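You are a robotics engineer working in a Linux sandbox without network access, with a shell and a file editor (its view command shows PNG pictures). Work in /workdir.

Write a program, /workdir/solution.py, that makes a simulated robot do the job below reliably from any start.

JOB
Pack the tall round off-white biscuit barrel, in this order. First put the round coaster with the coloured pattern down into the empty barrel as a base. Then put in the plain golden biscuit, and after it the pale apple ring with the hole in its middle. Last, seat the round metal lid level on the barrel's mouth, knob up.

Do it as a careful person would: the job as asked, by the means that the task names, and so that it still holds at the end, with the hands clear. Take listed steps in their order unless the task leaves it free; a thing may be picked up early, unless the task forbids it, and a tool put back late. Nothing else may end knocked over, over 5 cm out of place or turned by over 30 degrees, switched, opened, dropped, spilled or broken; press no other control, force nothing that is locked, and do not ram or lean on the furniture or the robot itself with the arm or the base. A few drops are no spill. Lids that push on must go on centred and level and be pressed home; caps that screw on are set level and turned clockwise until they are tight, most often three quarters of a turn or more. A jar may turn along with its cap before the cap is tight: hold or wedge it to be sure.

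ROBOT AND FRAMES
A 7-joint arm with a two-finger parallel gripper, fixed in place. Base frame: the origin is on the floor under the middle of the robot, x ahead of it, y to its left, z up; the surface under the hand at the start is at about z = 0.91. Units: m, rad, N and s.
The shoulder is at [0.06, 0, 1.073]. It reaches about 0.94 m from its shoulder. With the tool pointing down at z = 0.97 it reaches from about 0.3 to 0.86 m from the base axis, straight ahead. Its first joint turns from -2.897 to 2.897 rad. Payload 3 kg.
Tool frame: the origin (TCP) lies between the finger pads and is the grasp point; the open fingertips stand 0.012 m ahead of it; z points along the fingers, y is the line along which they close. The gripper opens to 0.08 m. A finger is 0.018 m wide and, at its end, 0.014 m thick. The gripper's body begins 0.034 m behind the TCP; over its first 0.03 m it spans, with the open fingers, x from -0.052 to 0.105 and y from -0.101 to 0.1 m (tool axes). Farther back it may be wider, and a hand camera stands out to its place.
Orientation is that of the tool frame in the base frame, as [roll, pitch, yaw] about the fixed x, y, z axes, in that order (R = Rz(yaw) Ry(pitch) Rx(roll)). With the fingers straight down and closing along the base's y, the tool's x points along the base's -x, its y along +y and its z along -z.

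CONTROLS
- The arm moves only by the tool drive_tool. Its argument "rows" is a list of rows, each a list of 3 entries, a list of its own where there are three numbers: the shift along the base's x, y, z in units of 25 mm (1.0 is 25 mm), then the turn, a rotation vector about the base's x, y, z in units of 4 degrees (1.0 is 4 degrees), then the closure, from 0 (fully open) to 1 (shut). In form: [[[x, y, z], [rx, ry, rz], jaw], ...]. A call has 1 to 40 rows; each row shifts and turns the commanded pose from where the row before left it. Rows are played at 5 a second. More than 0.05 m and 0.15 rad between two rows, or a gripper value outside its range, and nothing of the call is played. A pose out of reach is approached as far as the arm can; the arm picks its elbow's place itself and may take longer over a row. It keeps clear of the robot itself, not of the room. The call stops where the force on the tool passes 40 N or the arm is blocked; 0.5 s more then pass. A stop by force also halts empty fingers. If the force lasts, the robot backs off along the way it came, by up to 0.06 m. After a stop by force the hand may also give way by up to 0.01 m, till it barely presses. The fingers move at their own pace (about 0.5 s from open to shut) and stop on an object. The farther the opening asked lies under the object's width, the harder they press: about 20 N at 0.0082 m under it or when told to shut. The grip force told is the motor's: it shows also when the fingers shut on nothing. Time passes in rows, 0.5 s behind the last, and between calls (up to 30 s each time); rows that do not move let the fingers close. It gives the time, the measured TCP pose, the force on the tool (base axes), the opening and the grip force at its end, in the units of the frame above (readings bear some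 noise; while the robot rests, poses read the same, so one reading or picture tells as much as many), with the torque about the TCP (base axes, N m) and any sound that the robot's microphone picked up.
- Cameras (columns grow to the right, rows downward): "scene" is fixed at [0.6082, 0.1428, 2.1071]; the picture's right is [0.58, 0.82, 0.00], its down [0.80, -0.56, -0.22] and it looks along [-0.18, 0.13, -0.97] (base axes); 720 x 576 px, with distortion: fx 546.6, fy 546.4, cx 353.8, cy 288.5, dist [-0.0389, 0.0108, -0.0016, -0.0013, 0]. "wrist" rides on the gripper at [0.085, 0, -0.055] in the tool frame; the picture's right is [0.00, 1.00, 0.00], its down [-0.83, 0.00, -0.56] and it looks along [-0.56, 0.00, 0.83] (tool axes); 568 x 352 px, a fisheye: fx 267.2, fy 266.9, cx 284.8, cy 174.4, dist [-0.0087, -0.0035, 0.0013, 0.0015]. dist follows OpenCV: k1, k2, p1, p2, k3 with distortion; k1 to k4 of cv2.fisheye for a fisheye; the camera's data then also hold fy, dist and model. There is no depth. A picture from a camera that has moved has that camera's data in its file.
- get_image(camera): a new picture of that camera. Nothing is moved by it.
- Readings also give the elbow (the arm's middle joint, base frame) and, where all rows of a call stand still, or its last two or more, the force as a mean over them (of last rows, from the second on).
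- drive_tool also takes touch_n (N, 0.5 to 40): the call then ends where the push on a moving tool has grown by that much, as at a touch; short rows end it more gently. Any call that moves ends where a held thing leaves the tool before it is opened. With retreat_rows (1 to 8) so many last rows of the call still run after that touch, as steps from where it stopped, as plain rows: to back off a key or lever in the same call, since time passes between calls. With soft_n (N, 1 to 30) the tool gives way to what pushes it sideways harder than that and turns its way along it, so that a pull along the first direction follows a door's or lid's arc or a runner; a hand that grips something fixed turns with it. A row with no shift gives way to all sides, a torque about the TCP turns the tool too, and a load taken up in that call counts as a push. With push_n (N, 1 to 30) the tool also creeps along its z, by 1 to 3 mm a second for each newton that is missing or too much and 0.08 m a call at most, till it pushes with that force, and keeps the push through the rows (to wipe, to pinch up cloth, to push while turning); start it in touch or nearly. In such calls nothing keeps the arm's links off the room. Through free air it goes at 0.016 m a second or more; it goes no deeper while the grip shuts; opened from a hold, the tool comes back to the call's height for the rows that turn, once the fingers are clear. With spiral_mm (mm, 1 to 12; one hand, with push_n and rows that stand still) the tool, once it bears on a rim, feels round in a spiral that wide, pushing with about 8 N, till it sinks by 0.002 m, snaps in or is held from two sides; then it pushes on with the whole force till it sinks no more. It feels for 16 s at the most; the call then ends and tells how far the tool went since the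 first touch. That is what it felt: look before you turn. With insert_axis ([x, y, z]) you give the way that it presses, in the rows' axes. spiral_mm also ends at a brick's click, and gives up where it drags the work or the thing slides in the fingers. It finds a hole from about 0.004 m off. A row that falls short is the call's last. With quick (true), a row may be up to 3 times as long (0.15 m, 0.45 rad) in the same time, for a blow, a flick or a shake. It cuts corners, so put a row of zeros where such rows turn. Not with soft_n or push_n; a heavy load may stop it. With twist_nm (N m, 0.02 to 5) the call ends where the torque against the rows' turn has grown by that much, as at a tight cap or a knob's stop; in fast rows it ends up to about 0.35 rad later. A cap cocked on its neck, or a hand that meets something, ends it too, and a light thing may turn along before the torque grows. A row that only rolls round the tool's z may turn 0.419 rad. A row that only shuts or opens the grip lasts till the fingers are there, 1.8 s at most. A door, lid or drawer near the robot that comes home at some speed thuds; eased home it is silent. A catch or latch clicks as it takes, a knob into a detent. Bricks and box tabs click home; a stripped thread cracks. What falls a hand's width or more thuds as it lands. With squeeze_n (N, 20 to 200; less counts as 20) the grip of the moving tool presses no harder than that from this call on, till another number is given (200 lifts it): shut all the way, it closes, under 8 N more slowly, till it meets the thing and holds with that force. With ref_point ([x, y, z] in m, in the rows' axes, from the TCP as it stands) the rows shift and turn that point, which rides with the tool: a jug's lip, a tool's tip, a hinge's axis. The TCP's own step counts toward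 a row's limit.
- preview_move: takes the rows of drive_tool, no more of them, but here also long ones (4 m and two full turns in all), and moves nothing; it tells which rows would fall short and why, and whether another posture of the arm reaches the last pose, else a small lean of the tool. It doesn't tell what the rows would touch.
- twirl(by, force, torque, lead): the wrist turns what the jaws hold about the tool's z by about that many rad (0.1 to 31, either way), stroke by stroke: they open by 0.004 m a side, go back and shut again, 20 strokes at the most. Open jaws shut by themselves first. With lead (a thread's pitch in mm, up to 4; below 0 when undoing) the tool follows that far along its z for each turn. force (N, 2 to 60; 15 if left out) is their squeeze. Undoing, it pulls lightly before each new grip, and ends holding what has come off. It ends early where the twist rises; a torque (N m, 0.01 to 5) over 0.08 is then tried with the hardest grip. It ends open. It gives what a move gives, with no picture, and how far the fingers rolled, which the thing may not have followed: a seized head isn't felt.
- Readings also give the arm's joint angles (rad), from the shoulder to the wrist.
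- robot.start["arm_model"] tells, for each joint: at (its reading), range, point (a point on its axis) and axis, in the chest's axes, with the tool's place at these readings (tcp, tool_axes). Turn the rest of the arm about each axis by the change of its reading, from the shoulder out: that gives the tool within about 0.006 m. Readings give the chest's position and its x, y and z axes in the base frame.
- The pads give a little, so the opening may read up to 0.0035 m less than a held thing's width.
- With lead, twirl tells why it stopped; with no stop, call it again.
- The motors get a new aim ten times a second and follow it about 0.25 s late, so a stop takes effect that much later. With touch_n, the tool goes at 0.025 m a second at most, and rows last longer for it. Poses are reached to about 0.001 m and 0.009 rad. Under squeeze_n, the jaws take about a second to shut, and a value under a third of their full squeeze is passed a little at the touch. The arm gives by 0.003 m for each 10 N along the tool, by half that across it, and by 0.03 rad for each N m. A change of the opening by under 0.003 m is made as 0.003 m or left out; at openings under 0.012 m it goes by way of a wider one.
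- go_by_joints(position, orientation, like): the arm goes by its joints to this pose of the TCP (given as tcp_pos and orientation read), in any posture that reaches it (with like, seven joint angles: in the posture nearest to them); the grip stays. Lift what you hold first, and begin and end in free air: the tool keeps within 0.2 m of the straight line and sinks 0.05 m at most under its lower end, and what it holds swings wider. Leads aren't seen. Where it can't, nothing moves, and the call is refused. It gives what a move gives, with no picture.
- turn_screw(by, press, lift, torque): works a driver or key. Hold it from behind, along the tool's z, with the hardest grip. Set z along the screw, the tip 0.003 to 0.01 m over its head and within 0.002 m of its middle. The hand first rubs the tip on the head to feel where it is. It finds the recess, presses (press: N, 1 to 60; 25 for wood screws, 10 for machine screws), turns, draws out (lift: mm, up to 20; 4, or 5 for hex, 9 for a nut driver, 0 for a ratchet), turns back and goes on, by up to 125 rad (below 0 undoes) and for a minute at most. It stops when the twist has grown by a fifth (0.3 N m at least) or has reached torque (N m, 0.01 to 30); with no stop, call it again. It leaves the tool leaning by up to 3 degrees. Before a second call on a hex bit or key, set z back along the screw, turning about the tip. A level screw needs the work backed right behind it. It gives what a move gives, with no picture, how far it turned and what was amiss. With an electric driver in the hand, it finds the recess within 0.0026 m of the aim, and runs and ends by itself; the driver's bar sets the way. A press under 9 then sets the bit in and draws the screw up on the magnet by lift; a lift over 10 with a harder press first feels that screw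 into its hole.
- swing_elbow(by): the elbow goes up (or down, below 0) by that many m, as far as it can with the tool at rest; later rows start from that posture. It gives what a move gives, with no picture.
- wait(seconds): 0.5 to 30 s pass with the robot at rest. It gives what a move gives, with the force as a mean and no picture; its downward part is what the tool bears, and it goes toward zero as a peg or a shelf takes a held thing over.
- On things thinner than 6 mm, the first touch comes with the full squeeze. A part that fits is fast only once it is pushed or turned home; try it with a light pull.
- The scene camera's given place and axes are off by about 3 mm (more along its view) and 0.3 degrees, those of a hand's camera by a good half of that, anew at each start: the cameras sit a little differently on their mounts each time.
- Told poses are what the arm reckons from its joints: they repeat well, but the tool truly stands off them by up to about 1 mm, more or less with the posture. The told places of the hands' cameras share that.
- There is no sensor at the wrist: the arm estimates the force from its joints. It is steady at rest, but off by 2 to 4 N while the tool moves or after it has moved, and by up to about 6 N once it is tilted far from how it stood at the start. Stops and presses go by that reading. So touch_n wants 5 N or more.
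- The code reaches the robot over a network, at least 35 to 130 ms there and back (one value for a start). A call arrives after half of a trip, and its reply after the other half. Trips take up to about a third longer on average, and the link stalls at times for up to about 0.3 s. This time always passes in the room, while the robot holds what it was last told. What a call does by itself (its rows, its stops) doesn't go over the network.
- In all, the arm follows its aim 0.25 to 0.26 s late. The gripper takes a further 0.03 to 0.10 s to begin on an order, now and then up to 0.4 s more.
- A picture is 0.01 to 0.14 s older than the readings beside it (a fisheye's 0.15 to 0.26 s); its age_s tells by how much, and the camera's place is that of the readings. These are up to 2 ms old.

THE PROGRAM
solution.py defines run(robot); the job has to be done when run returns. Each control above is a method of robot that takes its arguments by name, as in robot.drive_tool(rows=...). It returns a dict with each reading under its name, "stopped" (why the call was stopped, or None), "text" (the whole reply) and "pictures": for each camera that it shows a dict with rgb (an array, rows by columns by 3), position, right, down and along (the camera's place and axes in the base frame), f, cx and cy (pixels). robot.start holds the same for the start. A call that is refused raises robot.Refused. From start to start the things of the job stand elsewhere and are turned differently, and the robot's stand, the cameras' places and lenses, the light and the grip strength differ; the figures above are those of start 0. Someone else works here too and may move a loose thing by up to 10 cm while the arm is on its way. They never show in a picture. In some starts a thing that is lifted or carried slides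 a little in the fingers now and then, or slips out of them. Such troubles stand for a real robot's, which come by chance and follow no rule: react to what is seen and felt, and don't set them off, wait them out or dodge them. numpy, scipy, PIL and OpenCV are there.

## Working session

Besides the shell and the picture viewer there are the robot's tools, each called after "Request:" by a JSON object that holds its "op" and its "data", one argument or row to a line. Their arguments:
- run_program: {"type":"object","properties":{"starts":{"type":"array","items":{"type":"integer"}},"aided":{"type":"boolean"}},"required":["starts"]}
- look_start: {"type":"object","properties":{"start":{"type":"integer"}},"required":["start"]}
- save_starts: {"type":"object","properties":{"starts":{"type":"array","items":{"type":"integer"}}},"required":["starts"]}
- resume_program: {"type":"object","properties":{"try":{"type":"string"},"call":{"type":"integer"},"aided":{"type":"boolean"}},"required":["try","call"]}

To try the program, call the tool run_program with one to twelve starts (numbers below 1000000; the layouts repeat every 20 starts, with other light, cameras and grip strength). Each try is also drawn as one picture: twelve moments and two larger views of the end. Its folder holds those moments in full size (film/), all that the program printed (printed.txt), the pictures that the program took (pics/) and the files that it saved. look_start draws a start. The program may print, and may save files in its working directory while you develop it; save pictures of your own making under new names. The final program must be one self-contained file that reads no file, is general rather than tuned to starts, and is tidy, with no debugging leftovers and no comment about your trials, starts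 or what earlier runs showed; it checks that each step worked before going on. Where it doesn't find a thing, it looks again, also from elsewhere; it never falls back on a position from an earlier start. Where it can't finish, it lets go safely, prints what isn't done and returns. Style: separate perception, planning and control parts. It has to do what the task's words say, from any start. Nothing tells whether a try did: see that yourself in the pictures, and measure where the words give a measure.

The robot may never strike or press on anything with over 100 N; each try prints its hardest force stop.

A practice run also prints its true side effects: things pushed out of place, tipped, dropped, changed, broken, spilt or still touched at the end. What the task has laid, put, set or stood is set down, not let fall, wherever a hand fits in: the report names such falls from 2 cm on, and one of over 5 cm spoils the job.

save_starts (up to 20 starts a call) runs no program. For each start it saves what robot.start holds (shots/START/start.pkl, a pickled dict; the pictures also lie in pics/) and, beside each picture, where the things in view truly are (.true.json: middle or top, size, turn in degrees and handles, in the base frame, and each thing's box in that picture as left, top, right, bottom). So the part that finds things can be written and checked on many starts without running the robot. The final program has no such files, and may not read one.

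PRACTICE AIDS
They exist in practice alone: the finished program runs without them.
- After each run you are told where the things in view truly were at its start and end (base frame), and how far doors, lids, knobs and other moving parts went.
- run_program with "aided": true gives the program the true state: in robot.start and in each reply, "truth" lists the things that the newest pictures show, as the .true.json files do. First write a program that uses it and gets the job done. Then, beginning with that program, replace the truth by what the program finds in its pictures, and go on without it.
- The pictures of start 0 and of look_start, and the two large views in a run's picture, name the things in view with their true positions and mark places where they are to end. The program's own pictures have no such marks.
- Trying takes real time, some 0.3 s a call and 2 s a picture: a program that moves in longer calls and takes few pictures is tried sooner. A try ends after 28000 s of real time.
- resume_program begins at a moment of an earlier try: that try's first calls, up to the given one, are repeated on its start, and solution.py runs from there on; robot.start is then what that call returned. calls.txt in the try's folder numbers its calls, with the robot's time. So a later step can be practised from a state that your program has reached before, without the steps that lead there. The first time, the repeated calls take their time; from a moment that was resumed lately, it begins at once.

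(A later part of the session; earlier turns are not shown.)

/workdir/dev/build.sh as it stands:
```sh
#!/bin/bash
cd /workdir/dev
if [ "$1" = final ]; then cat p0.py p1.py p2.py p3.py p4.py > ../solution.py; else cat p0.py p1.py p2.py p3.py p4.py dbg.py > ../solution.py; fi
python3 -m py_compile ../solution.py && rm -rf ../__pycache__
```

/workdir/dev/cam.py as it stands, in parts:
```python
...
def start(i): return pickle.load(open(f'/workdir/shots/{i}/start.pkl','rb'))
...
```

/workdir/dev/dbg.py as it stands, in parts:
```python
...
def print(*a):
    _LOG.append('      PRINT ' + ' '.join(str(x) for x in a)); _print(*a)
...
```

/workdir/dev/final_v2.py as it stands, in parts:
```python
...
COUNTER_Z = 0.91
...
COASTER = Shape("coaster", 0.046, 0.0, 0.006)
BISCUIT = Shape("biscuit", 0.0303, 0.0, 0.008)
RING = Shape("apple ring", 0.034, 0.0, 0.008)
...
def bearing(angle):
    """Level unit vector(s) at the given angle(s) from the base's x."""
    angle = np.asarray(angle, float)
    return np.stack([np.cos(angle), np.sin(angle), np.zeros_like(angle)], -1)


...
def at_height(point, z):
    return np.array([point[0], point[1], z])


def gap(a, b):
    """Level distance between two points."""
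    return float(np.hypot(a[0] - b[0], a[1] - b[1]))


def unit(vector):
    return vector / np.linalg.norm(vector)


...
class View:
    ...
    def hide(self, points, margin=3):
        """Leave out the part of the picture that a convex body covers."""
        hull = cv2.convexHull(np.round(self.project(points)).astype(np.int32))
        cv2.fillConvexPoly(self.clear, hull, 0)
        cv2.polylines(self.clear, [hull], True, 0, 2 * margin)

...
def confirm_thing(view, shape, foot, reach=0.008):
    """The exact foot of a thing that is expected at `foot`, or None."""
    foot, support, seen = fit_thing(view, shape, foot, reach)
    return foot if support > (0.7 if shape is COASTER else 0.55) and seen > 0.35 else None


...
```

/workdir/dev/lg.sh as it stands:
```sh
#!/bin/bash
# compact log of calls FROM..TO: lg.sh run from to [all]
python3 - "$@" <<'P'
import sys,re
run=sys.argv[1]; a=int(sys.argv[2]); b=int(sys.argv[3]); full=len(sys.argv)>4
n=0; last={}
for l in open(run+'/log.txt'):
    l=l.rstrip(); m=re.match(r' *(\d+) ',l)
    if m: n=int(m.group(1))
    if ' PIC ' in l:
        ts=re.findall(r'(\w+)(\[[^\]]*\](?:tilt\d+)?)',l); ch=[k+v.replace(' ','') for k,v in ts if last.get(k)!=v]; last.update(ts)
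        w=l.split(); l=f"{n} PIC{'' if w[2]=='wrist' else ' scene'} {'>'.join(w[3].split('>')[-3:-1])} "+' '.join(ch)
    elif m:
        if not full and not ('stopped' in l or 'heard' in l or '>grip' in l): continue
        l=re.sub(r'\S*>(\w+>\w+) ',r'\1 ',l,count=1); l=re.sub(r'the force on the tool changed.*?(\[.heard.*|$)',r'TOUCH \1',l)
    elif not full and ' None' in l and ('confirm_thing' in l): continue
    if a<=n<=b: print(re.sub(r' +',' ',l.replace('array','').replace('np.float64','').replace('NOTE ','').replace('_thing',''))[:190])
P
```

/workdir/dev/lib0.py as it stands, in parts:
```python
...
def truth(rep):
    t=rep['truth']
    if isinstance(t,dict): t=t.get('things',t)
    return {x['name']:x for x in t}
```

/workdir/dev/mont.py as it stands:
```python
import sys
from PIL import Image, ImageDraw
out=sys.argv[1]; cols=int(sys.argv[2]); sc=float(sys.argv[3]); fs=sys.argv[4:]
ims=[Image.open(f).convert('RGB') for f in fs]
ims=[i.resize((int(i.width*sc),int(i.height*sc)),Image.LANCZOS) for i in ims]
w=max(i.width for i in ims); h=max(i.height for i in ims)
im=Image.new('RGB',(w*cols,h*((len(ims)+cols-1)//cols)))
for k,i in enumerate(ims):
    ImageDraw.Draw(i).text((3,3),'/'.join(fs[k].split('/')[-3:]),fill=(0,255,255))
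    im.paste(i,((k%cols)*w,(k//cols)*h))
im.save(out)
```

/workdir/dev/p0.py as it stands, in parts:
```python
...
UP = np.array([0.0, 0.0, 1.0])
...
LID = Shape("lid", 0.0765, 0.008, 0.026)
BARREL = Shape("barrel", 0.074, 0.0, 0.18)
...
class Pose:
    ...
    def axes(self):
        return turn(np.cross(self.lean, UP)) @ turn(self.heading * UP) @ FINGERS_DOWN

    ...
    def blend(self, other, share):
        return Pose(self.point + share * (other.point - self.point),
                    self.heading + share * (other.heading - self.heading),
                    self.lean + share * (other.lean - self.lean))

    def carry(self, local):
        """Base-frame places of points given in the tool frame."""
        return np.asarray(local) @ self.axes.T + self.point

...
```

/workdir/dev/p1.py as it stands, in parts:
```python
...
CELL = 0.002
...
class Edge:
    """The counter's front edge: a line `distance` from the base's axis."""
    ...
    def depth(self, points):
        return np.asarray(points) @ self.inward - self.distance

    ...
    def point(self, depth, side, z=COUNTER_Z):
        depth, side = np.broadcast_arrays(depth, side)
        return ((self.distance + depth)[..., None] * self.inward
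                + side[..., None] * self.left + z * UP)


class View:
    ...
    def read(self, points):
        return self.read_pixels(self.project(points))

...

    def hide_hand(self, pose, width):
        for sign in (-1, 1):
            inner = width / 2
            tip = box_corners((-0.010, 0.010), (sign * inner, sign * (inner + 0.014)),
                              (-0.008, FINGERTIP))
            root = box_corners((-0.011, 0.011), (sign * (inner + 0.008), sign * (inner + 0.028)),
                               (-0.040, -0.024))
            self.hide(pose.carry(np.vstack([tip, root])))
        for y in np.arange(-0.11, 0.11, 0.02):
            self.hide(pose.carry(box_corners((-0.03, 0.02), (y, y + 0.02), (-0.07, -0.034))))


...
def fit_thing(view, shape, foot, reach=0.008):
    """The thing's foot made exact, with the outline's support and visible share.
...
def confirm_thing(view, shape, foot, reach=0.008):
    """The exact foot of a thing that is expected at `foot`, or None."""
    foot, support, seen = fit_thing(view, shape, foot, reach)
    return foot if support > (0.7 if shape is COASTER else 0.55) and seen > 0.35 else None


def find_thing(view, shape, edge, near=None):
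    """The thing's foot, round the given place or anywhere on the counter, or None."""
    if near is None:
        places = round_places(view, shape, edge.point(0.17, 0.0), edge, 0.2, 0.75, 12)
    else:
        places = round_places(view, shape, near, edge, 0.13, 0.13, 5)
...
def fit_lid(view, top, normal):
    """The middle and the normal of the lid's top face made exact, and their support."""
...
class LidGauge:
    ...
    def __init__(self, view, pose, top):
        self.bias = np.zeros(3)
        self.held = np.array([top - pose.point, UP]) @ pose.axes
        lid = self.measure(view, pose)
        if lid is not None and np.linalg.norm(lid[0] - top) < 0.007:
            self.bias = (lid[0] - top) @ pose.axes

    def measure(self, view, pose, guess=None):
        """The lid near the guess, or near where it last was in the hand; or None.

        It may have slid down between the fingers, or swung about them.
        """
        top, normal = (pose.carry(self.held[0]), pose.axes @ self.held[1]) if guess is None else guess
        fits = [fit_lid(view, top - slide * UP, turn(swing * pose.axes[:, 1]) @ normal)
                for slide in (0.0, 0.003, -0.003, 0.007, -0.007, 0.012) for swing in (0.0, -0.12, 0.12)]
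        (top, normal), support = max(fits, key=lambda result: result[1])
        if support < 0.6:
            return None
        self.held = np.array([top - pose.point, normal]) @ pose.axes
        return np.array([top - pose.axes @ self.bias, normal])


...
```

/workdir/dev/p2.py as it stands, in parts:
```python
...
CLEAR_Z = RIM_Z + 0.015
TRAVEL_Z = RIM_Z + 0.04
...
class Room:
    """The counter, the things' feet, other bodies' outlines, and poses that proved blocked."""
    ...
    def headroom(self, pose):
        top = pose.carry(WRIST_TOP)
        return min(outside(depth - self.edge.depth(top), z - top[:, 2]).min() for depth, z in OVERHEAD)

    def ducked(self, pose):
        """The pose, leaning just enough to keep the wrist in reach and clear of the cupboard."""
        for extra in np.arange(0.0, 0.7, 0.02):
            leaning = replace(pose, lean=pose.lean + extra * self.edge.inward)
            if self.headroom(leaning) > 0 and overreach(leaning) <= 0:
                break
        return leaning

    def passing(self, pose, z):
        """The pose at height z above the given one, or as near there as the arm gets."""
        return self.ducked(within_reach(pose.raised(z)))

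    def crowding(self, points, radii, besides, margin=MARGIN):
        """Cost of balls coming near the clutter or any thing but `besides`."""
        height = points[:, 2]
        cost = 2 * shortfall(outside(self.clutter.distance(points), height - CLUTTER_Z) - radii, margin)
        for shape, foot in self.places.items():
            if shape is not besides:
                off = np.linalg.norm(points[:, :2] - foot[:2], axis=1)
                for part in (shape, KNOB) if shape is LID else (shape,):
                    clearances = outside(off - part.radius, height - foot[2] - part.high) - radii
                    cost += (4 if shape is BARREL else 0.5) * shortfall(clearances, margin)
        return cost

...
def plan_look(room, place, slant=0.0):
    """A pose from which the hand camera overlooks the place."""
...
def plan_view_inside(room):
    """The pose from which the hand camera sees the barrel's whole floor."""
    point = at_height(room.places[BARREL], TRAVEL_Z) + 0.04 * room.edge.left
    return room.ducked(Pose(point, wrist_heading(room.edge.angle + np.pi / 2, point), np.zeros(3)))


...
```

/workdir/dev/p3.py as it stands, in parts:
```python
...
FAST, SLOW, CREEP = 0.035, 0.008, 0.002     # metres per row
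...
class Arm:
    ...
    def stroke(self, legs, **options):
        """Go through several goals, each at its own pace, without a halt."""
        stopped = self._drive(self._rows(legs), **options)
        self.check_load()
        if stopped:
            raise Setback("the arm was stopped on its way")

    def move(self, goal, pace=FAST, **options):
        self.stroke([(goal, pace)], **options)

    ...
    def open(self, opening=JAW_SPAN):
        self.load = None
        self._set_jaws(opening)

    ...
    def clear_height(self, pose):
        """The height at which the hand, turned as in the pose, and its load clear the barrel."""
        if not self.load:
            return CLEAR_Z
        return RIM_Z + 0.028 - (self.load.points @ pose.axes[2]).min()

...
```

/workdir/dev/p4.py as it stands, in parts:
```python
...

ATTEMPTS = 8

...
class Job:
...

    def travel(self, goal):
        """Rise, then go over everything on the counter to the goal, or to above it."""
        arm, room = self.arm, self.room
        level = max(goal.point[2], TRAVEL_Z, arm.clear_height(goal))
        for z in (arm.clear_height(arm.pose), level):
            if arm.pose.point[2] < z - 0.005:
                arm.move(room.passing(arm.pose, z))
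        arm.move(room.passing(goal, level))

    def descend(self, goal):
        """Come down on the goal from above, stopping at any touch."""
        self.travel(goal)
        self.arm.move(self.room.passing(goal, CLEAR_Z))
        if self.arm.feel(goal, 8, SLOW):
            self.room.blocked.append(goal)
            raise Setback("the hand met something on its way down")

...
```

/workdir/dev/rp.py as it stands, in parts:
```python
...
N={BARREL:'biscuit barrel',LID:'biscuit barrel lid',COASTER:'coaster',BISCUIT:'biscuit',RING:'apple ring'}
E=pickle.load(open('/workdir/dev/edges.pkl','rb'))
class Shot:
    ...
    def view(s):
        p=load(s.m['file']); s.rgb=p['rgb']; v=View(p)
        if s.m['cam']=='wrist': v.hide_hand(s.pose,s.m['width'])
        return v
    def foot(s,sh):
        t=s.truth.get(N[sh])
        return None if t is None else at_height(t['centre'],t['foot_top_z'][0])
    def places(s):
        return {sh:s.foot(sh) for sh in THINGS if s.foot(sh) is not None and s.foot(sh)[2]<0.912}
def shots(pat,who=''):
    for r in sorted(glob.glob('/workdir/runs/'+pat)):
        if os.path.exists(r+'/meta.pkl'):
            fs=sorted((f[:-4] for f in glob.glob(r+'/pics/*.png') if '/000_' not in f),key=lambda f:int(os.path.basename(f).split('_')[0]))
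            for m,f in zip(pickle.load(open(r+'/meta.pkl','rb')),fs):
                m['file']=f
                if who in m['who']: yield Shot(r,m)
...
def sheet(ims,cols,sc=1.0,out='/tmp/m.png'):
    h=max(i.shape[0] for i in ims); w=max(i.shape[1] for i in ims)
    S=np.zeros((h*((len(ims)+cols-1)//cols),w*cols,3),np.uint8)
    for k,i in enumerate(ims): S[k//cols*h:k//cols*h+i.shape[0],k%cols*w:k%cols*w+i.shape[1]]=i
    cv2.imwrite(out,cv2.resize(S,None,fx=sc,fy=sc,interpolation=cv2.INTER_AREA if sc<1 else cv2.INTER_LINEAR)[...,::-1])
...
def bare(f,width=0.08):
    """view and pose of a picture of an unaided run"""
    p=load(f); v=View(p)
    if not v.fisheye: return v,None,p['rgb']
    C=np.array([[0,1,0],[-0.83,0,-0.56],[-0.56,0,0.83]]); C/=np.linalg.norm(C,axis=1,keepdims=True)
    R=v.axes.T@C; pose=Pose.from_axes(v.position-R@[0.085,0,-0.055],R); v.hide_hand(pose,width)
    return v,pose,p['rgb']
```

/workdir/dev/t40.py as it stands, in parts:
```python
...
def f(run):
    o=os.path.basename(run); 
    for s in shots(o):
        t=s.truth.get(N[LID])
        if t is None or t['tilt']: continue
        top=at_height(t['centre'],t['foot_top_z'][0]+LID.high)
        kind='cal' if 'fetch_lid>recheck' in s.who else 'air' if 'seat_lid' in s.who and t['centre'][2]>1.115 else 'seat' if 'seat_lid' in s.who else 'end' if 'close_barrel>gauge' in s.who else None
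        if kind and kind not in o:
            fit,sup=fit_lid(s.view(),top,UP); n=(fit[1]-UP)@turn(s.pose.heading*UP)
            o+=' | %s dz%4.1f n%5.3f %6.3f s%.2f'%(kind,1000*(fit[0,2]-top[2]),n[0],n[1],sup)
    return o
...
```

View /tmp/m.png

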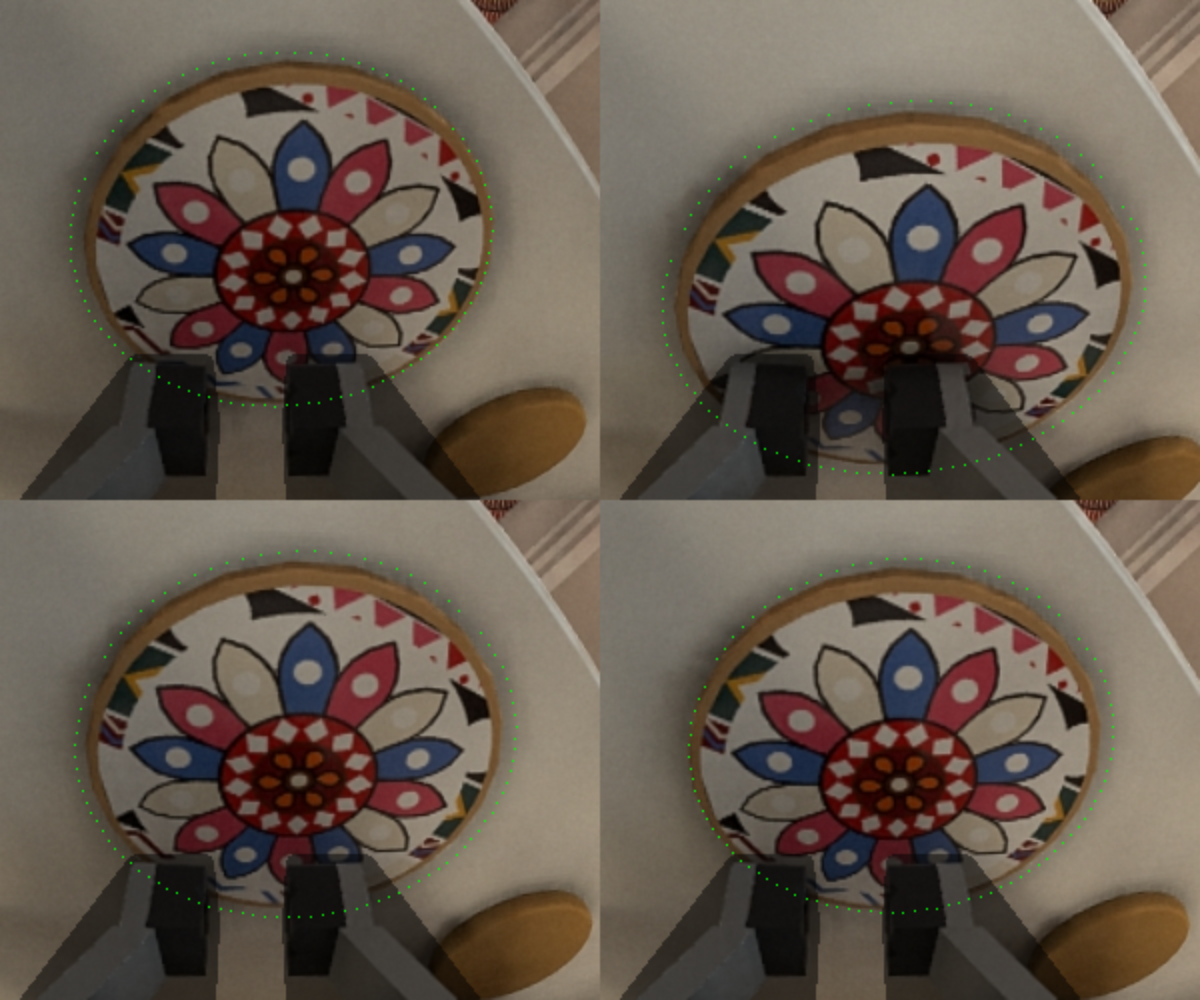

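```bash
cd /workdir; cat > solution.py <<'P'
def run(robot):
    print(" | ".join(l for l in robot.start["text"].split("\n") if l.startswith(("time","tcp","ori","force","stop","heard","width","grip","elbow","joint a"))))
P
P=runs/047_start2221/pics; python3 dev/mont.py /tmp/a.png 3 0.75 $P/120_wrist.png $P/124_wrist.png $P/128_wrist.png $P/206_wrist.png $P/209_wrist.png $P/211_wrist.png; cd dev; python3 - <<'P'
exec(open('/workdir/dev/rp.py').read())
e=Edge(*E[1]); print(e)
for n in (163,166,169,171,173,204,206,209,211):
    v,p,_=bare('/workdir/runs/047_start2221/pics/%03d_wrist'%n); print(n,p,round(float(e.depth(p.point)),3),Room(e).headroom(p))
P
```

```text
Edge(angle=np.float64(0.004363323129985824), distance=np.float64(0.4835000000000001))
163 Pose(point=array([0.688, 0.056, 1.13 ]), heading=1.571379827888566, lean=array([0.02 , 0.005, 0.   ])) 0.205 0.00411966058958485
166 Pose(point=array([ 0.419, -0.003,  1.269]), heading=-0.003080080510125871, lean=array([0.003, 0.008, 0.   ])) -0.064 0.23316073059580825
169 Pose(point=array([ 0.519, -0.323,  1.231]), heading=-0.0029225853577807825, lean=array([0.001, 0.004, 0.   ])) 0.034 0.13458661153313276
171 Pose(point=array([ 0.528, -0.339,  1.23 ]), heading=0.9897235581599491, lean=array([0.009, 0.001, 0.   ])) 0.043 0.1279535866947402
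173 Pose(point=array([ 0.528, -0.306,  1.23 ]), heading=-1.0052482492210064, lean=array([-0.002, -0.002,  0.   ])) 0.043 0.12475423011462347
204 Pose(point=array([ 0.42 , -0.003,  1.271]), heading=-0.008212399146775518, lean=array([0.006, 0.002, 0.   ])) -0.064 0.2337249985531221
206 Pose(point=array([ 0.52 , -0.324,  1.231]), heading=-0.0071037147106047804, lean=array([-0.002, -0.001,  0.   ])) 0.035 0.13231950657101996
209 Pose(point=array([ 0.529, -0.344,  1.229]), heading=0.9962133675183358, lean=array([0.004, 0.001, 0.   ])) 0.044 0.12480400270178413
211 Pose(point=array([ 0.529, -0.308,  1.229]), heading=-1.0025802177564263, lean=array([ 0.004, -0.005,  0.   ])) 0.044 0.1250857299465231
```

Request:
{"op": "resume_program", "data": {
  "try": "runs/047_start2221",
  "call": 94
}}

```text
start 2221: the program ran to its end; ended at 151 s after 0 calls; force stops 0; side effects: none; picture: runs/048_start2221/film.png
truly, at the start (base frame, m): coaster middle [0.601, 0.208, 0.913], turned 140.0 degrees; biscuit barrel middle [0.686, 0.016, 1.0], turned 7.0 degrees; biscuit middle [0.519, 0.358, 0.914], turned 14.0 degrees; apple ring middle [0.526, -0.29, 0.914], turned -136.0 degrees; biscuit barrel lid middle [0.618, -0.466, 0.934], turned -41.0 degrees
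truly, at the end (base frame, m): coaster middle [0.664, 0.018, 0.917], turned 176.0 degrees; biscuit barrel middle [0.686, 0.016, 1.0], turned 7.0 degrees; biscuit middle [0.691, 0.037, 0.924], turned -28.0 degrees; apple ring middle [0.537, -0.297, 0.945], turned -119.0 degrees; biscuit barrel lid middle [0.618, -0.466, 0.934], turned -41.0 degrees; toaster lever middle [0.82, -0.448, 1.031], slid to -0.0 (shut 0.0, open 0.07); toaster middle [0.82, -0.418, 0.997], turned 0.0 degrees; kettle lid middle [0.904, -0.214, 1.125], turned to -0.0 degrees (shut 0.0, open 82.0); top alcove drawer middle [0.694, -0.238, 0.781], slid to 0.0 (shut 0.0, open 0.4); kettle middle [0.895, -0.187, 1.024], turned 110.0 degrees; kettle base middle [0.906, -0.217, 0.921], turned 110.0 degrees
truly, parts that move: kettle lid turns from 0 (shut) to 82 (open) degrees: -0 at the start, -0 to -0 on the way, -0 at the end; corner cupboard door turns from 0 (shut) to 82 (open) degrees: 0 at the start, 0 to 0 on the way, 0 at the end; top alcove drawer slides from 0 (shut) to 400 (open) mm: 0 at the start, 0 to 0 on the way, 0 at the end; toaster lever slides from 0 (shut) to 70 (open) mm: -0 at the start, -0 to -0 on the way, -0 at the end; middle alcove drawer slides from 0 (shut) to 400 (open) mm: 0 at the start, 0 to 0 on the way, 0 at the end
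time_s: 150.8 | tcp_pos: [0.5259, -0.2883, 1.1319] | orientation: [3.138, -0.002, 2.639] | force: [-0.5, -3.3, 2.7] | width: 0.0625 | gripper_force: 0.1 | joint angles: [-0.089, -0.04, -0.459, 1.953, -0.014, 1.227, -0.04] | elbow: [0.118, -0.042, 1.3919] | heard: thud | stopped in row 6: the held thing left the tool; the commanded pose is now the measured one
```

Request:
{"op": "resume_program", "data": {
  "try": "runs/047_start2221",
  "call": 188
}}

```text
start 2221: the program ran to its end; ended at 272 s after 0 calls; force stops 0; side effects: none; picture: runs/049_start2221/film.png
truly, at the start (base frame, m): coaster middle [0.601, 0.208, 0.913], turned 140.0 degrees; biscuit barrel middle [0.686, 0.016, 1.0], turned 7.0 degrees; biscuit middle [0.519, 0.358, 0.914], turned 14.0 degrees; apple ring middle [0.526, -0.29, 0.914], turned -136.0 degrees; biscuit barrel lid middle [0.618, -0.466, 0.934], turned -41.0 degrees
truly, at the end (base frame, m): coaster middle [0.664, 0.018, 0.917], turned 176.0 degrees; biscuit barrel middle [0.686, 0.016, 1.0], turned 7.0 degrees; biscuit middle [0.691, 0.037, 0.924], turned -28.0 degrees; apple ring middle [0.526, -0.289, 0.914], turned -136.0 degrees; biscuit barrel lid middle [0.618, -0.466, 0.934], turned -41.0 degrees; toaster lever middle [0.82, -0.448, 1.031], slid to -0.0 (shut 0.0, open 0.07); kettle lid middle [0.904, -0.214, 1.125], turned to -0.0 degrees (shut 0.0, open 82.0); toaster middle [0.82, -0.418, 0.997], turned 0.0 degrees
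truly, parts that move: toaster lever slides from 0 (shut) to 70 (open) mm: -0 at the start, -0 to -0 on the way, -0 at the end; kettle lid turns from 0 (shut) to 82 (open) degrees: -0 at the start, -0 to -0 on the way, -0 at the end; top alcove drawer slides from 0 (shut) to 400 (open) mm: 0 at the start, 0 to 0 on the way, 0 at the end
time_s: 272.4 | tcp_pos: [0.5286, -0.3081, 1.2701] | orientation: [3.14, 0.002, 2.14] | force: [-1.5, -3.3, -0.5] | width: 0.0798 | gripper_force: 0.1 | joint angles: [-0.827, 0.024, 0.25, 1.527, -0.005, 1.588, 0.424] | elbow: [0.134, -0.051, 1.3869]
```

```bash
cd /workdir; cp dev/final_v2.py solution.py
```

```text
(no output)
```

View /tmp/a.png

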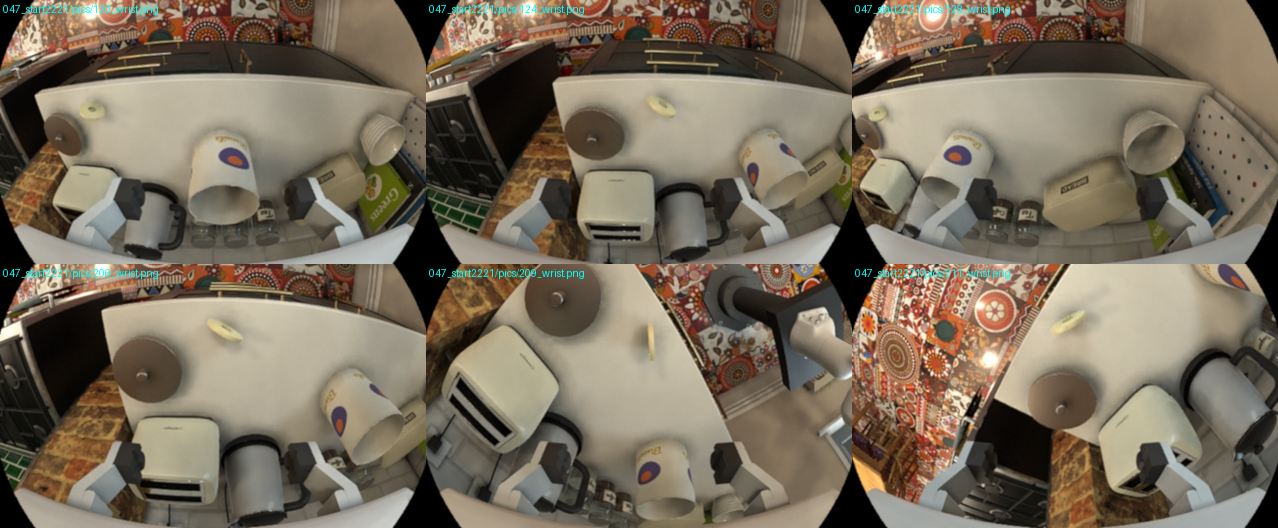

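```bash
cd /workdir; bash dev/build.sh; cd dev; cat > t42.py <<'P'
exec(open('/workdir/dev/rp.py').read())
e=Edge(*E[1]); room=Room(e); room.places[BARREL]=np.array([.686,.016,.91])
a=plan_view_inside(room)
for name,b in (('rise to survey',room.passing(a,1.27)),('rise to look',room.passing(a,1.23)),('to look pose',plan_look(room,np.array([.66,.1,.91])))):
    print(name,b.lean,np.array([room.headroom(a.blend(b,s)) for s in np.linspace(0,1,11)])*1000)
# camera error from the lid at the grip and the coaster in close view
import collections
R=collections.defaultdict(list)
for s in shots('0[234]*','recheck'):
    for sh,key in ((LID,'fetch_lid>recheck'),):
        if key in s.who and s.foot(sh) is not None:
            v=s.view(); top=s.foot(sh)+LID.high*UP
            fits=[fit_lid(v,top+d*UP,UP) for d in (0,-.004,.004)]
            (t,n),sup=max(fits,key=lambda r:r[1])
            R[s.run.split('start')[1]].append(((t-top)@v.axes.T*1000,sup))
A=np.array([np.mean([x[0] for x in v],0) for v in R.values()]); print(len(A),'starts; camera axes right/down/along mean',A.mean(0),'sd',A.std(0),'max',abs(A).max(0)); print(np.sort(A[:,2]).round(1))
P
python3 t42.py
```

```text
rise to survey [0.12  0.001 0.   ] [  0.437   3.884   7.338  -5.506 -19.925 -17.269 -13.795 -10.318  -6.837  -3.354   0.132]
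rise to look [0.12  0.001 0.   ] [  0.437   3.884   7.338   6.494  -3.925 -14.302 -13.795 -10.318  -6.837  -3.354   0.132]
to look pose [0. 0. 0.] [ 0.437  6.272 11.976  8.    -2.    -6.68  -2.768  2.295  8.514 13.322 18.   ]
33 starts; camera axes right/down/along mean [-0.064  0.026  1.089] sd [1.001 1.539 1.497] max [2.254 4.98  3.879]
[-3.9 -0.8 -0.8 -0.6 -0.4 -0.2 -0.1 -0.1  0.   0.2  0.3  0.8  0.8  0.9  0.9  1.   1.3  1.4  1.6  1.6  1.7  1.8  1.9  2.   2.1  2.2  2.3  2.4  2.5  2.9  2.9  3.6  3.7]
```

Request:
{"op": "run_program", "data": {
  "starts": [2138],
  "aided": true
}}

```text
start 2138: the program ran to its end; ended at 267 s after 172 calls; force stops 0; side effects: none; picture: runs/050_start2138/film.png
truly, at the start (base frame, m): coaster middle [0.218, 0.561, 0.913], turned -145.0 degrees; biscuit barrel middle [0.402, 0.511, 1.0], turned -117.0 degrees; biscuit middle [0.169, 0.66, 0.914], turned -38.0 degrees; apple ring middle [0.557, 0.432, 0.914], turned -166.0 degrees; biscuit barrel lid middle [0.651, 0.181, 0.934], turned 44.0 degrees
truly, at the end (base frame, m): biscuit barrel middle [0.402, 0.511, 1.0], turned -117.0 degrees; biscuit barrel lid middle [0.403, 0.511, 1.106], turned 90.0 degrees
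truly, parts that move: kettle lid turns from 0 (shut) to 82 (open) degrees: -0 at the start, -0 to -0 on the way, -0 at the end; corner cupboard door turns from 0 (shut) to 82 (open) degrees: 0 at the start, 0 to 0 on the way, 0 at the end; kettle switch turns from 0 (shut) to 14 (open) degrees: 0 at the start, 0 to 0 on the way, 0 at the end; top alcove drawer slides from 0 (shut) to 400 (open) mm: 0 at the start, 0 to 0 on the way, 0 at the end; middle alcove drawer slides from 0 (shut) to 400 (open) mm: 0 at the start, 0 to 0 on the way, 0 at the end
Setback: the biscuit slipped out of the fingers.
Setback: the lid slipped out of the fingers.
The barrel is packed and closed.
```

```bash
cd /workdir; bash dev/lg.sh runs/050_start2138 120 172 all | grep -E "grip|stroke|jaws|PRINT|gauge" | cut -c1-200 | head -40; ls runs/047_start2138/pics | grep png | sed 's/.png//' | tail -42 | tr '\n' ' '; grep -h -B3 "lid slipped" runs/0*/log.txt | grep -E "left the tool" | cut -c1-200 | sed 's/close_barrel>//' 
```

```text
120 [187] move>stroke p=[0.6512, 0.179, 1.105] F=[1.1, -1.9, 0.0] w=0.0798 g=0.1
123 [193] move>stroke p=[0.6502, 0.1787, 0.9781] F=[1.5, -1.7, 0.8] w=0.0798 g=0.0
126 [201] move>stroke p=[0.6494, 0.1788, 0.9495] F=[1.1, -1.2, 0.3] w=0.0798 g=0.1
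127 [204] _set_jaws>_work_jaws {'squeeze_n': 200} p=[0.6494, 0.179, 0.9495] F=[1.0, -1.1, 0.2] w=0.0248 g=36.9
 gauge [ 0.6506 0.1776 0.9377 0.0062 -0.004 1. ]
129 [205] move>stroke p=[0.6503, 0.1793, 0.9801] F=[2.2, -1.3, -1.9] w=0.0248 g=36.9
130 [207] move>stroke p=[0.6498, 0.1791, 1.1575] F=[1.3, -1.3, -0.8] w=0.0248 g=36.7
131 [208] move>stroke p=[0.5398, 0.3264, 1.1584] F=[1.5, -1.9, 1.4] w=0.0 g=28.9 stopped in row 6: the held thing left the tool; the commanded pose is now the measured one ['heard: thud']
132 [210] check_load>_work_jaws p=[0.5396, 0.3267, 1.1581] F=[2.0, -2.3, 0.3] w=0.0 g=28.0
133 [212] _set_jaws>_work_jaws p=[0.5396, 0.3267, 1.1581] F=[2.0, -2.3, 0.3] w=0.08 g=0.0
 PRINT Setback: the lid slipped out of the fingers.
134 [213] move>stroke p=[0.5395, 0.3261, 1.2296] F=[2.1, -0.7, -0.3] w=0.08 g=0.1
135 [215] move>stroke p=[0.3901, 0.4961, 1.2309] F=[1.3, -0.9, 0.1] w=0.08 g=0.1
 gauge None
 gauge None
 gauge None
137 [216] move>stroke p=[0.3901, 0.4953, 1.2696] F=[0.9, -0.9, 0.3] w=0.08 g=0.0
138 [218] move>stroke p=[0.299, 0.2945, 1.2705] F=[1.0, -0.9, 0.1] w=0.08 g=0.0
140 [220] move>stroke p=[0.5545, 0.2791, 1.2301] F=[0.7, -1.0, 0.5] w=0.08 g=0.2
142 [224] move>stroke p=[0.4046, 0.51, 1.1535] F=[1.0, -1.3, 1.1] w=0.08 g=0.0
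144 [225] move>stroke p=[0.4035, 0.5104, 1.2301] F=[0.7, -0.5, -1.0] w=0.08 g=0.1
145 [227] move>stroke p=[0.5516, 0.2796, 1.2301] F=[0.9, -0.2, 1.2] w=0.08 g=0.0
147 [229] move>stroke p=[0.5646, 0.2939, 1.1296] F=[0.6, -0.5, 0.1] w=0.08 g=0.1
148 [229] move>stroke p=[0.5646, 0.2939, 1.1297] F=[0.6, -0.3, -0.1] w=0.08 g=0.1
149 [230] move>stroke p=[0.5642, 0.2933, 1.106] F=[0.7, -0.8, 0.1] w=0.08 g=0.0
152 [236] move>stroke p=[0.5645, 0.2935, 0.9775] F=[0.7, 0.7, 1.2] w=0.08 g=0.0
155 [244] move>stroke p=[0.5649, 0.2938, 0.9496] F=[0.3, -1.3, 0.3] w=0.08 g=0.1
156 [246] _set_jaws>_work_jaws {'squeeze_n': 200} p=[0.5649, 0.2937, 0.9495] F=[0.3, -1.4, 0.2] w=0.0248 g=36.6
 gauge [ 0.5658 0.2917 0.938 0.0058 -0.0002 1. ]
158 [248] move>stroke p=[0.5645, 0.2938, 0.9801] F=[1.3, -1.4, -2.1] w=0.0248 g=37.2
159 [250] move>stroke p=[0.5646, 0.2934, 1.1568] F=[0.4, -0.2, -0.6] w=0.0248 g=37.0
160 [252] move>stroke p=[0.4035, 0.51, 1.1586] F=[1.9, -1.3, -0.8] w=0.0248 g=36.9
161 PIC seat_lid>gauge_lid lid[0.404,0.51,1.143]
 gauge [0.4051 0.5086 1.1445 0.001 0.011 0.9999]
162 [254] move>stroke p=[0.4025, 0.5098, 1.138] F=[1.1, -0.8, 0.6] w=0.0248 g=37.0
165 PIC seat_lid>gauge_lid lid[0.403,0.511,1.106]
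 gauge [0.4043 0.5087 1.1078 0.0011 0.0067 1. ]
166 [261] _set_jaws>_work_jaws p=[0.4026, 0.5098, 1.1217] F=[1.5, -1.6, 1.2] w=0.0798 g=0.1
167 [262] move>stroke p=[0.4023, 0.5091, 1.1564] F=[2.1, -0.5, -0.5] w=0.0798 g=0.1
168 PIC close_barrel>gauge_lid 
171_wrist 173_wrist 175_wrist 179_wrist 184_wrist 188_wrist 191_wrist 198_wrist 202_wrist 204_wrist 206_wrist 210_wrist 215_wrist 219_wrist 222_wrist 229_wrist 233_wrist 235_wrist 237_wrist 240_wrist 246_wrist 249_wrist 252_wrist 261_wrist 264_wrist 266_wrist 268_wrist 272_wrist 277_wrist 280_wrist 283_wrist 291_wrist 294_wrist 296_wrist 298_wrist 302_wrist 307_wrist 310_wrist 313_wrist 318_wrist 322_wrist 325_wrist 250 [416] put_back>travel>move  p=[0.8987, 0.0933, 1.1498] F=[1.0, 1.3, -0.1] w=0.0 stopped in row 10: the held thing left the tool; the commanded pose is now the measured on ['heard: thu
 22 [38] fetch_lid>travel>move>stroke  p=[0.6312, -0.5096, 1.0867] F=[-0.2, -2.5, 0.0] w=0.0 g=31.5 stopped in row 4: the held thing left the tool; the commanded pose is now the measured one 
164 [261] fetch_lid>travel>move>stroke  p=[0.7697, 0.1545, 1.0456] F=[-0.4, 1.2, 1.8] w=0.0 g=18.7 stopped in row 3: the held thing left the tool; the commanded pose is now the measured o
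168 [351] fetch_lid>travel>move>stroke  p=[0.7161, 0.2881, 1.0865] F=[1.3, -1.2, 1.4] w=0.0 g=22.1 stopped in row 4: the held thing left the tool; the commanded pose is now the measured o
183 [348] fetch_lid>travel>move>stroke  p=[0.5527, -0.5117, 1.087] F=[0.3, 0.3, -2.3] w=0.0 g=29.2 stopped in row 4: the held thing left the tool; the commanded pose is now the measured o
119 [203] fetch_lid>travel>move>stroke  p=[0.7426, 0.1353, 1.0636] F=[-1.2, 0.2, 1.3] w=0.0 g=22.3 stopped in row 3: the held thing left the tool; the commanded pose is now the measured o
129 [214] fetch_lid>travel>move>stroke  p=[0.6181, 0.3663, 1.1596] F=[0.8, -0.4, -1.7] w=0.0 g=15.9 stopped in row 6: the held thing left the tool; the commanded pose is now the measured 
131 [208] fetch_lid>travel>move>stroke  p=[0.5398, 0.3264, 1.1584] F=[1.5, -1.9, 1.4] w=0.0 g=28.9 stopped in row 6: the held thing left the tool; the commanded pose is now the measured o
```

View /workdir/runs/047_start2138/film.png

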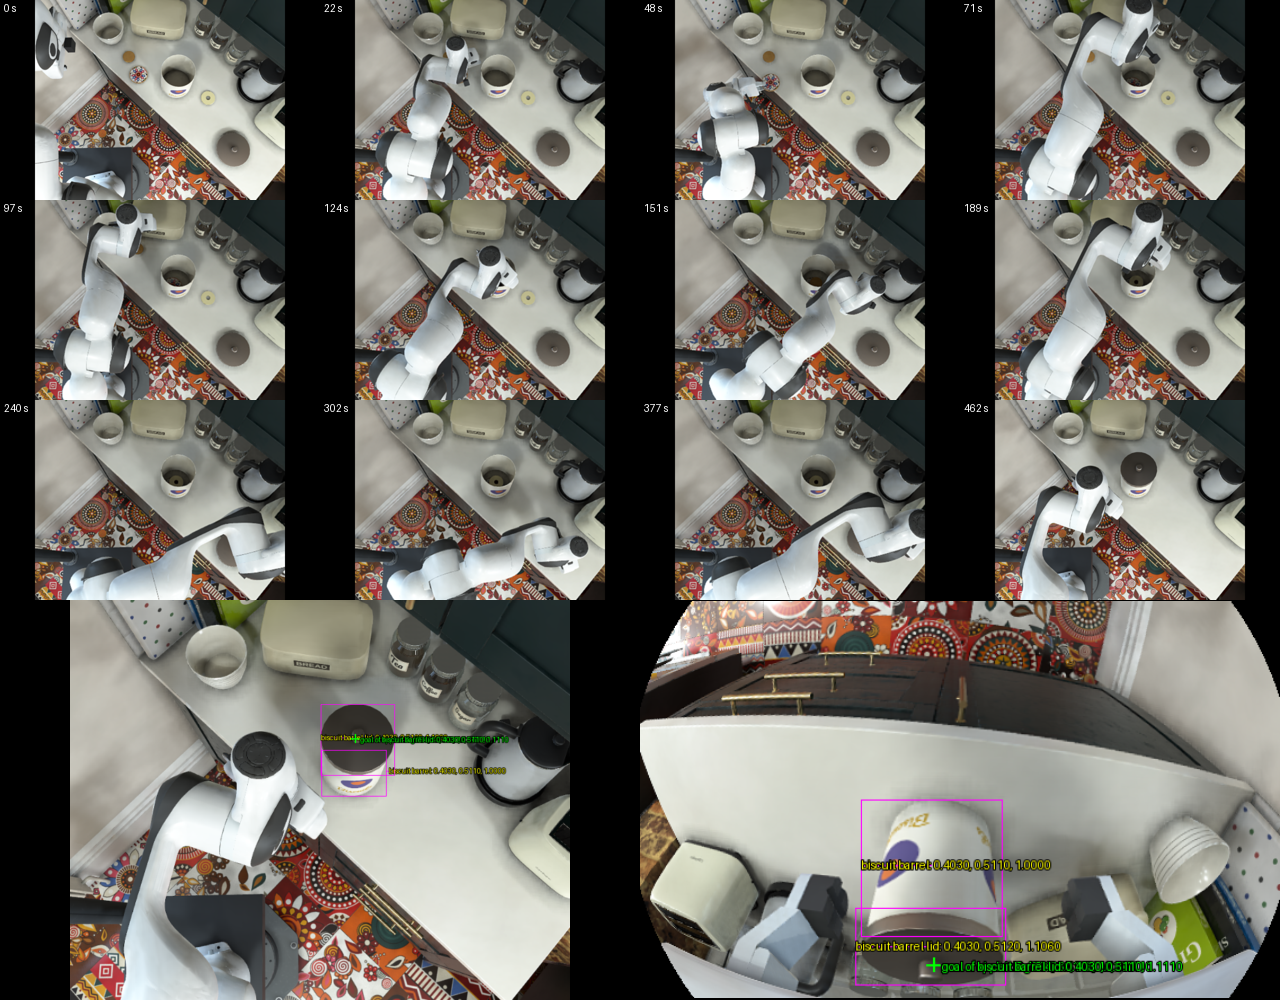

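```bash
cd /workdir/dev; cp final_v2.py ../solution.py; nproc; cat > t43.py <<'P'
exec(open('/workdir/dev/rp.py').read())
import collections
from multiprocessing import Pool
cv2.setNumThreads(1)
def which(s):
    w=s.who
    if 'drop_in>recheck' in w: return BARREL,'barrel in'
    if 'centre_over_barrel>look' in w: return BARREL,'barrel over'
    if 'recheck' not in w: return None,None
    lvl='hover' if 'hover_over>recheck' in w else 'down'
    c=[(gap(s.foot(sh),s.pose.point),sh.name,sh) for sh in (COASTER,BISCUIT,RING,LID) if s.foot(sh) is not None]
    if not c or min(c)[0]>0.03: return None,None
    return min(c)[2],min(c)[1]+' '+lvl
ERR=(-8,-5,0,5,8)
def job(s):
    sh,key=which(s)
    if sh is None or s.foot(sh) is None: return None
    v=s.view(); f=at_height(s.foot(sh),COUNTER_Z); p0=v.position.copy(); out=[]
    if sh is BARREL and gap(f,s.pose.point)>0.055: return None
    if sh is BARREL and 'drop_in' in s.who:
        for o in (COASTER,BISCUIT,RING):
            t=s.truth.get(N[o])
            if t and t['centre'][2]>1.0:
                ax=s.pose.axes[:,1] if o is COASTER else UP
                u=unit(np.cross(ax,[.3,.5,.1])); w=np.cross(ax,u); a=np.linspace(0,6.28,24)[:,None]
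                v.hide(np.vstack([t['centre']+o.radius*(np.cos(a)*u+np.sin(a)*w)+k*ax for k in (-.004,.004)]))
    rng=np.random.default_rng(s.n)
    for e in ERR:
        v.position=p0+e*1e-3*v.axes[2]
        start=f+at_height(rng.normal(0,.0015,3),0)
        r=confirm_thing(v,sh,start,0.012 if key=='barrel over' else 0.008)
        out.append(np.nan if r is None else gap(r,f)*1000)
    v.position=p0; fp=0
    for a in rng.uniform(0,6.28,2):
        g=f+rng.uniform(.04,.1)*bearing(a); r=confirm_thing(v,sh,g); fp+= r is not None and gap(r,g)<0.012
    return key,out,fp
S=list(shots('03[79]*'))
with Pool(8) as P: res=[r for r in P.map(job,S,8) if r]
R=collections.defaultdict(list); F=collections.Counter()
for k,o,fp in res: R[k].append(o); F[k]+=fp
print(' '*22,ERR)
for k in sorted(R):
    a=np.array(R[k]); print('%-18s n=%3d miss'%(k,len(a)),np.isnan(a).sum(0),'err95',np.nanpercentile(a,95,axis=0).round(1),'false',F[k])
P
time python3 t43.py
```

```text
2
                       (-8, -5, 0, 5, 8)
apple ring down    n= 24 miss [2 0 1 0 2] err95 [6.  4.3 3.4 6.3 8.1] false 1
apple ring hover   n= 24 miss [0 0 0 1 0] err95 [5.9 4.2 3.3 6.2 8.5] false 2
barrel in          n= 66 miss [ 2  4  1  3 20] err95 [6.1 4.5 3.3 5.5 6.8] false 4
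barrel over        n=206 miss [ 0  0  0  3 18] err95 [5.7 4.1 3.8 7.1 8.8] false 6
biscuit down       n= 26 miss [2 1 1 3 2] err95 [ 5.6  3.9  4.1  8.3 10.6] false 1
biscuit hover      n= 26 miss [0 0 0 0 0] err95 [6.  4.1 4.2 7.7 9.9] false 1
coaster down       n= 23 miss [ 1  0  0 13 21] err95 [5.4 5.4 3.7 4.1 4.2] false 0
coaster hover      n= 23 miss [ 0  0  1 11 20] err95 [4.4 3.7 3.4 4.1 4.6] false 0
lid down           n= 54 miss [ 0  0  0  3 15] err95 [6.2 4.5 2.9 6.  7.4] false 0
lid hover          n= 27 miss [0 0 0 0 2] err95 [6.5 4.8 3.2 5.9 7.5] false 0
real	0m21.595s
user	0m40.156s
sys	0m2.150s
```

```bash
cd /workdir/dev; mkdir -p bak6; cp p?.py bak6/; python3 - <<'P'
def sub(f,a,b):
    s=open(f).read(); assert s.count(a)==1,(f,a,s.count(a)); open(f,'w').write(s.replace(a,b))
sub('p1.py','''    def hide_hand(self, pose, width):
''','''    def drawn_back(self, distance):
        """The same picture, as if taken from farther back along the camera's view."""
        view = copy.copy(self)
        view.position = self.position - distance * self.axes[2]
        return view

    def hide_hand(self, pose, width):
''')
sub('p1.py','''    """The exact foot of a thing that is expected at `foot`, or None."""
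    foot, support, seen = fit_thing(view, shape, foot, reach)
    return foot if support > (0.7 if shape is COASTER else 0.55) and seen > 0.35 else None
''','''    """The exact foot of a thing that is expected at `foot`, or None.

    From close by it matters that the camera may sit nearer or farther than is told.
    """
    for error in (0.0, 0.004, -0.004, 0.008):
        found, support, seen = fit_thing(view.drawn_back(error), shape, foot, reach)
        if support > (0.7 if error or shape is COASTER else 0.55) and seen > 0.35:
            return found
    return None
''')
sub('p1.py','np.linalg.norm(lid[0] - top) < 0.007:','np.linalg.norm(lid[0] - top) < 0.01:')
sub('p1.py','''        top, normal = (pose.carry(self.held[0]), pose.axes @ self.held[1]) if guess is None else guess
''','''        if guess is None:
            top, normal = pose.carry(self.held[0]), pose.axes @ self.held[1]
        else:
            top, normal = guess[0] + pose.axes @ self.bias, guess[1]
''')
sub('p2.py','''    def crowding(self, points''','''    def route(self, start, goal, bends=3):
        """Poses that lead to the goal, leaning where the straight way would graze the cupboard."""
        worst = min((start.blend(goal, share) for share in np.linspace(0.05, 0.95, 19)), key=self.headroom)
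        if not bends or self.headroom(worst) > -0.003:
            return [goal]
        via = self.ducked(worst)
        return self.route(start, via, bends - 1) + self.route(via, goal, bends - 1)

    def crowding(self, points''')
sub('p4.py','''    def travel(self, goal):
        """Rise, then go over everything on the counter to the goal, or to above it."""
        arm, room = self.arm, self.room
        level = max(goal.point[2], TRAVEL_Z, arm.clear_height(goal))
        for z in (arm.clear_height(arm.pose), level):
            if arm.pose.point[2] < z - 0.005:
                arm.move(room.passing(arm.pose, z))
        arm.move(room.passing(goal, level))
''','''    def pass_over(self, pose, z):
        """Go to height z above the pose, keeping under the cupboard all the way."""
        route = self.room.route(self.arm.pose, self.room.passing(pose, z))
        self.arm.stroke([(via, FAST) for via in route])

    def travel(self, goal):
        """Rise, then go over everything on the counter to the goal, or to above it."""
        arm = self.arm
        level = max(goal.point[2], TRAVEL_Z, arm.clear_height(goal))
        for z in (arm.clear_height(arm.pose), level):
            if arm.pose.point[2] < z - 0.005:
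                self.pass_over(arm.pose, z)
        self.pass_over(goal, level)
''')
sub('p4.py','''        self.arm.move(self.room.passing(goal, CLEAR_Z))
''','''        self.pass_over(goal, CLEAR_Z)
''')
sub('p4.py','ATTEMPTS = 8','ATTEMPTS = 12')
P
python3 t43.py
cat > t44.py <<'P'
exec(open('/workdir/dev/rp.py').read())
e=Edge(*E[1]); room=Room(e); room.places[BARREL]=np.array([.686,.016,.91])
a=plan_view_inside(room)
for name,b in (('rise to survey',room.passing(a,1.27)),('rise to look',room.passing(a,1.23)),('to look pose',plan_look(room,np.array([.66,.1,.91])))):
    R=[a]+room.route(a,b); print(name,len(R),[(round(p.point[2],3),round(p.lean[0],2)) for p in R],round(min(room.headroom(p.blend(q,s)) for p,q in zip(R,R[1:]) for s in np.linspace(0,1,21))*1000,1))
ims=[]
places=e.point(np.arange(0,.35,CELL)[:,None],np.arange(-.75,.75,CELL),COUNTER_Z+1.6*RING.radius)
for n in (120,124,128):
    v,p,_=bare('/workdir/runs/047_start2221/pics/%03d_wrist'%n); c,cl=v.read(places); y=c[...,2]-np.median(c[cl,2])
    ims.append(np.repeat(np.uint8(np.clip(128+y*500,0,255)*cl)[...,None],3,2))
sheet(ims,1,1.5)
P
python3 t44.py
```

```text
                       (-8, -5, 0, 5, 8)
apple ring down    n= 24 miss [0 0 0 0 1] err95 [6.  4.3 3.4 6.3 8. ] false 1
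apple ring hover   n= 24 miss [0 0 0 0 0] err95 [5.9 4.2 3.3 6.4 8.5] false 2
barrel in          n= 66 miss [0 1 1 1 2] err95 [6.2 4.5 3.3 5.4 6.2] false 4
barrel over        n=206 miss [0 0 0 0 0] err95 [5.7 4.1 3.8 7.1 8.8] false 6
biscuit down       n= 26 miss [1 0 0 0 0] err95 [ 5.6  4.   4.8  8.2 10.5] false 1
biscuit hover      n= 26 miss [0 0 0 0 0] err95 [6.  4.1 4.2 7.7 9.9] false 1
coaster down       n= 23 miss [1 0 0 0 0] err95 [5.4 5.4 3.7 4.1 4.4] false 0
coaster hover      n= 23 miss [0 0 0 0 1] err95 [4.4 3.7 3.4 3.3 3.4] false 0
lid down           n= 54 miss [0 0 0 0 0] err95 [6.2 4.5 2.9 5.9 7.1] false 0
lid hover          n= 27 miss [0 0 0 0 0] err95 [6.5 4.8 3.2 5.9 7.5] false 0
rise to survey 4 [(np.float64(1.13), np.float64(0.0)), (np.float64(1.172), np.float64(0.14)), (np.float64(1.186), np.float64(0.13)), (np.float64(1.27), np.float64(0.12))] -1.1
rise to look 4 [(np.float64(1.13), np.float64(0.0)), (np.float64(1.171), np.float64(0.13)), (np.float64(1.185), np.float64(0.13)), (np.float64(1.23), np.float64(0.12))] -0.6
to look pose 3 [(np.float64(1.13), np.float64(0.0)), (np.float64(1.175), np.float64(0.04)), (np.float64(1.23), np.float64(0.0))] -2.6
```

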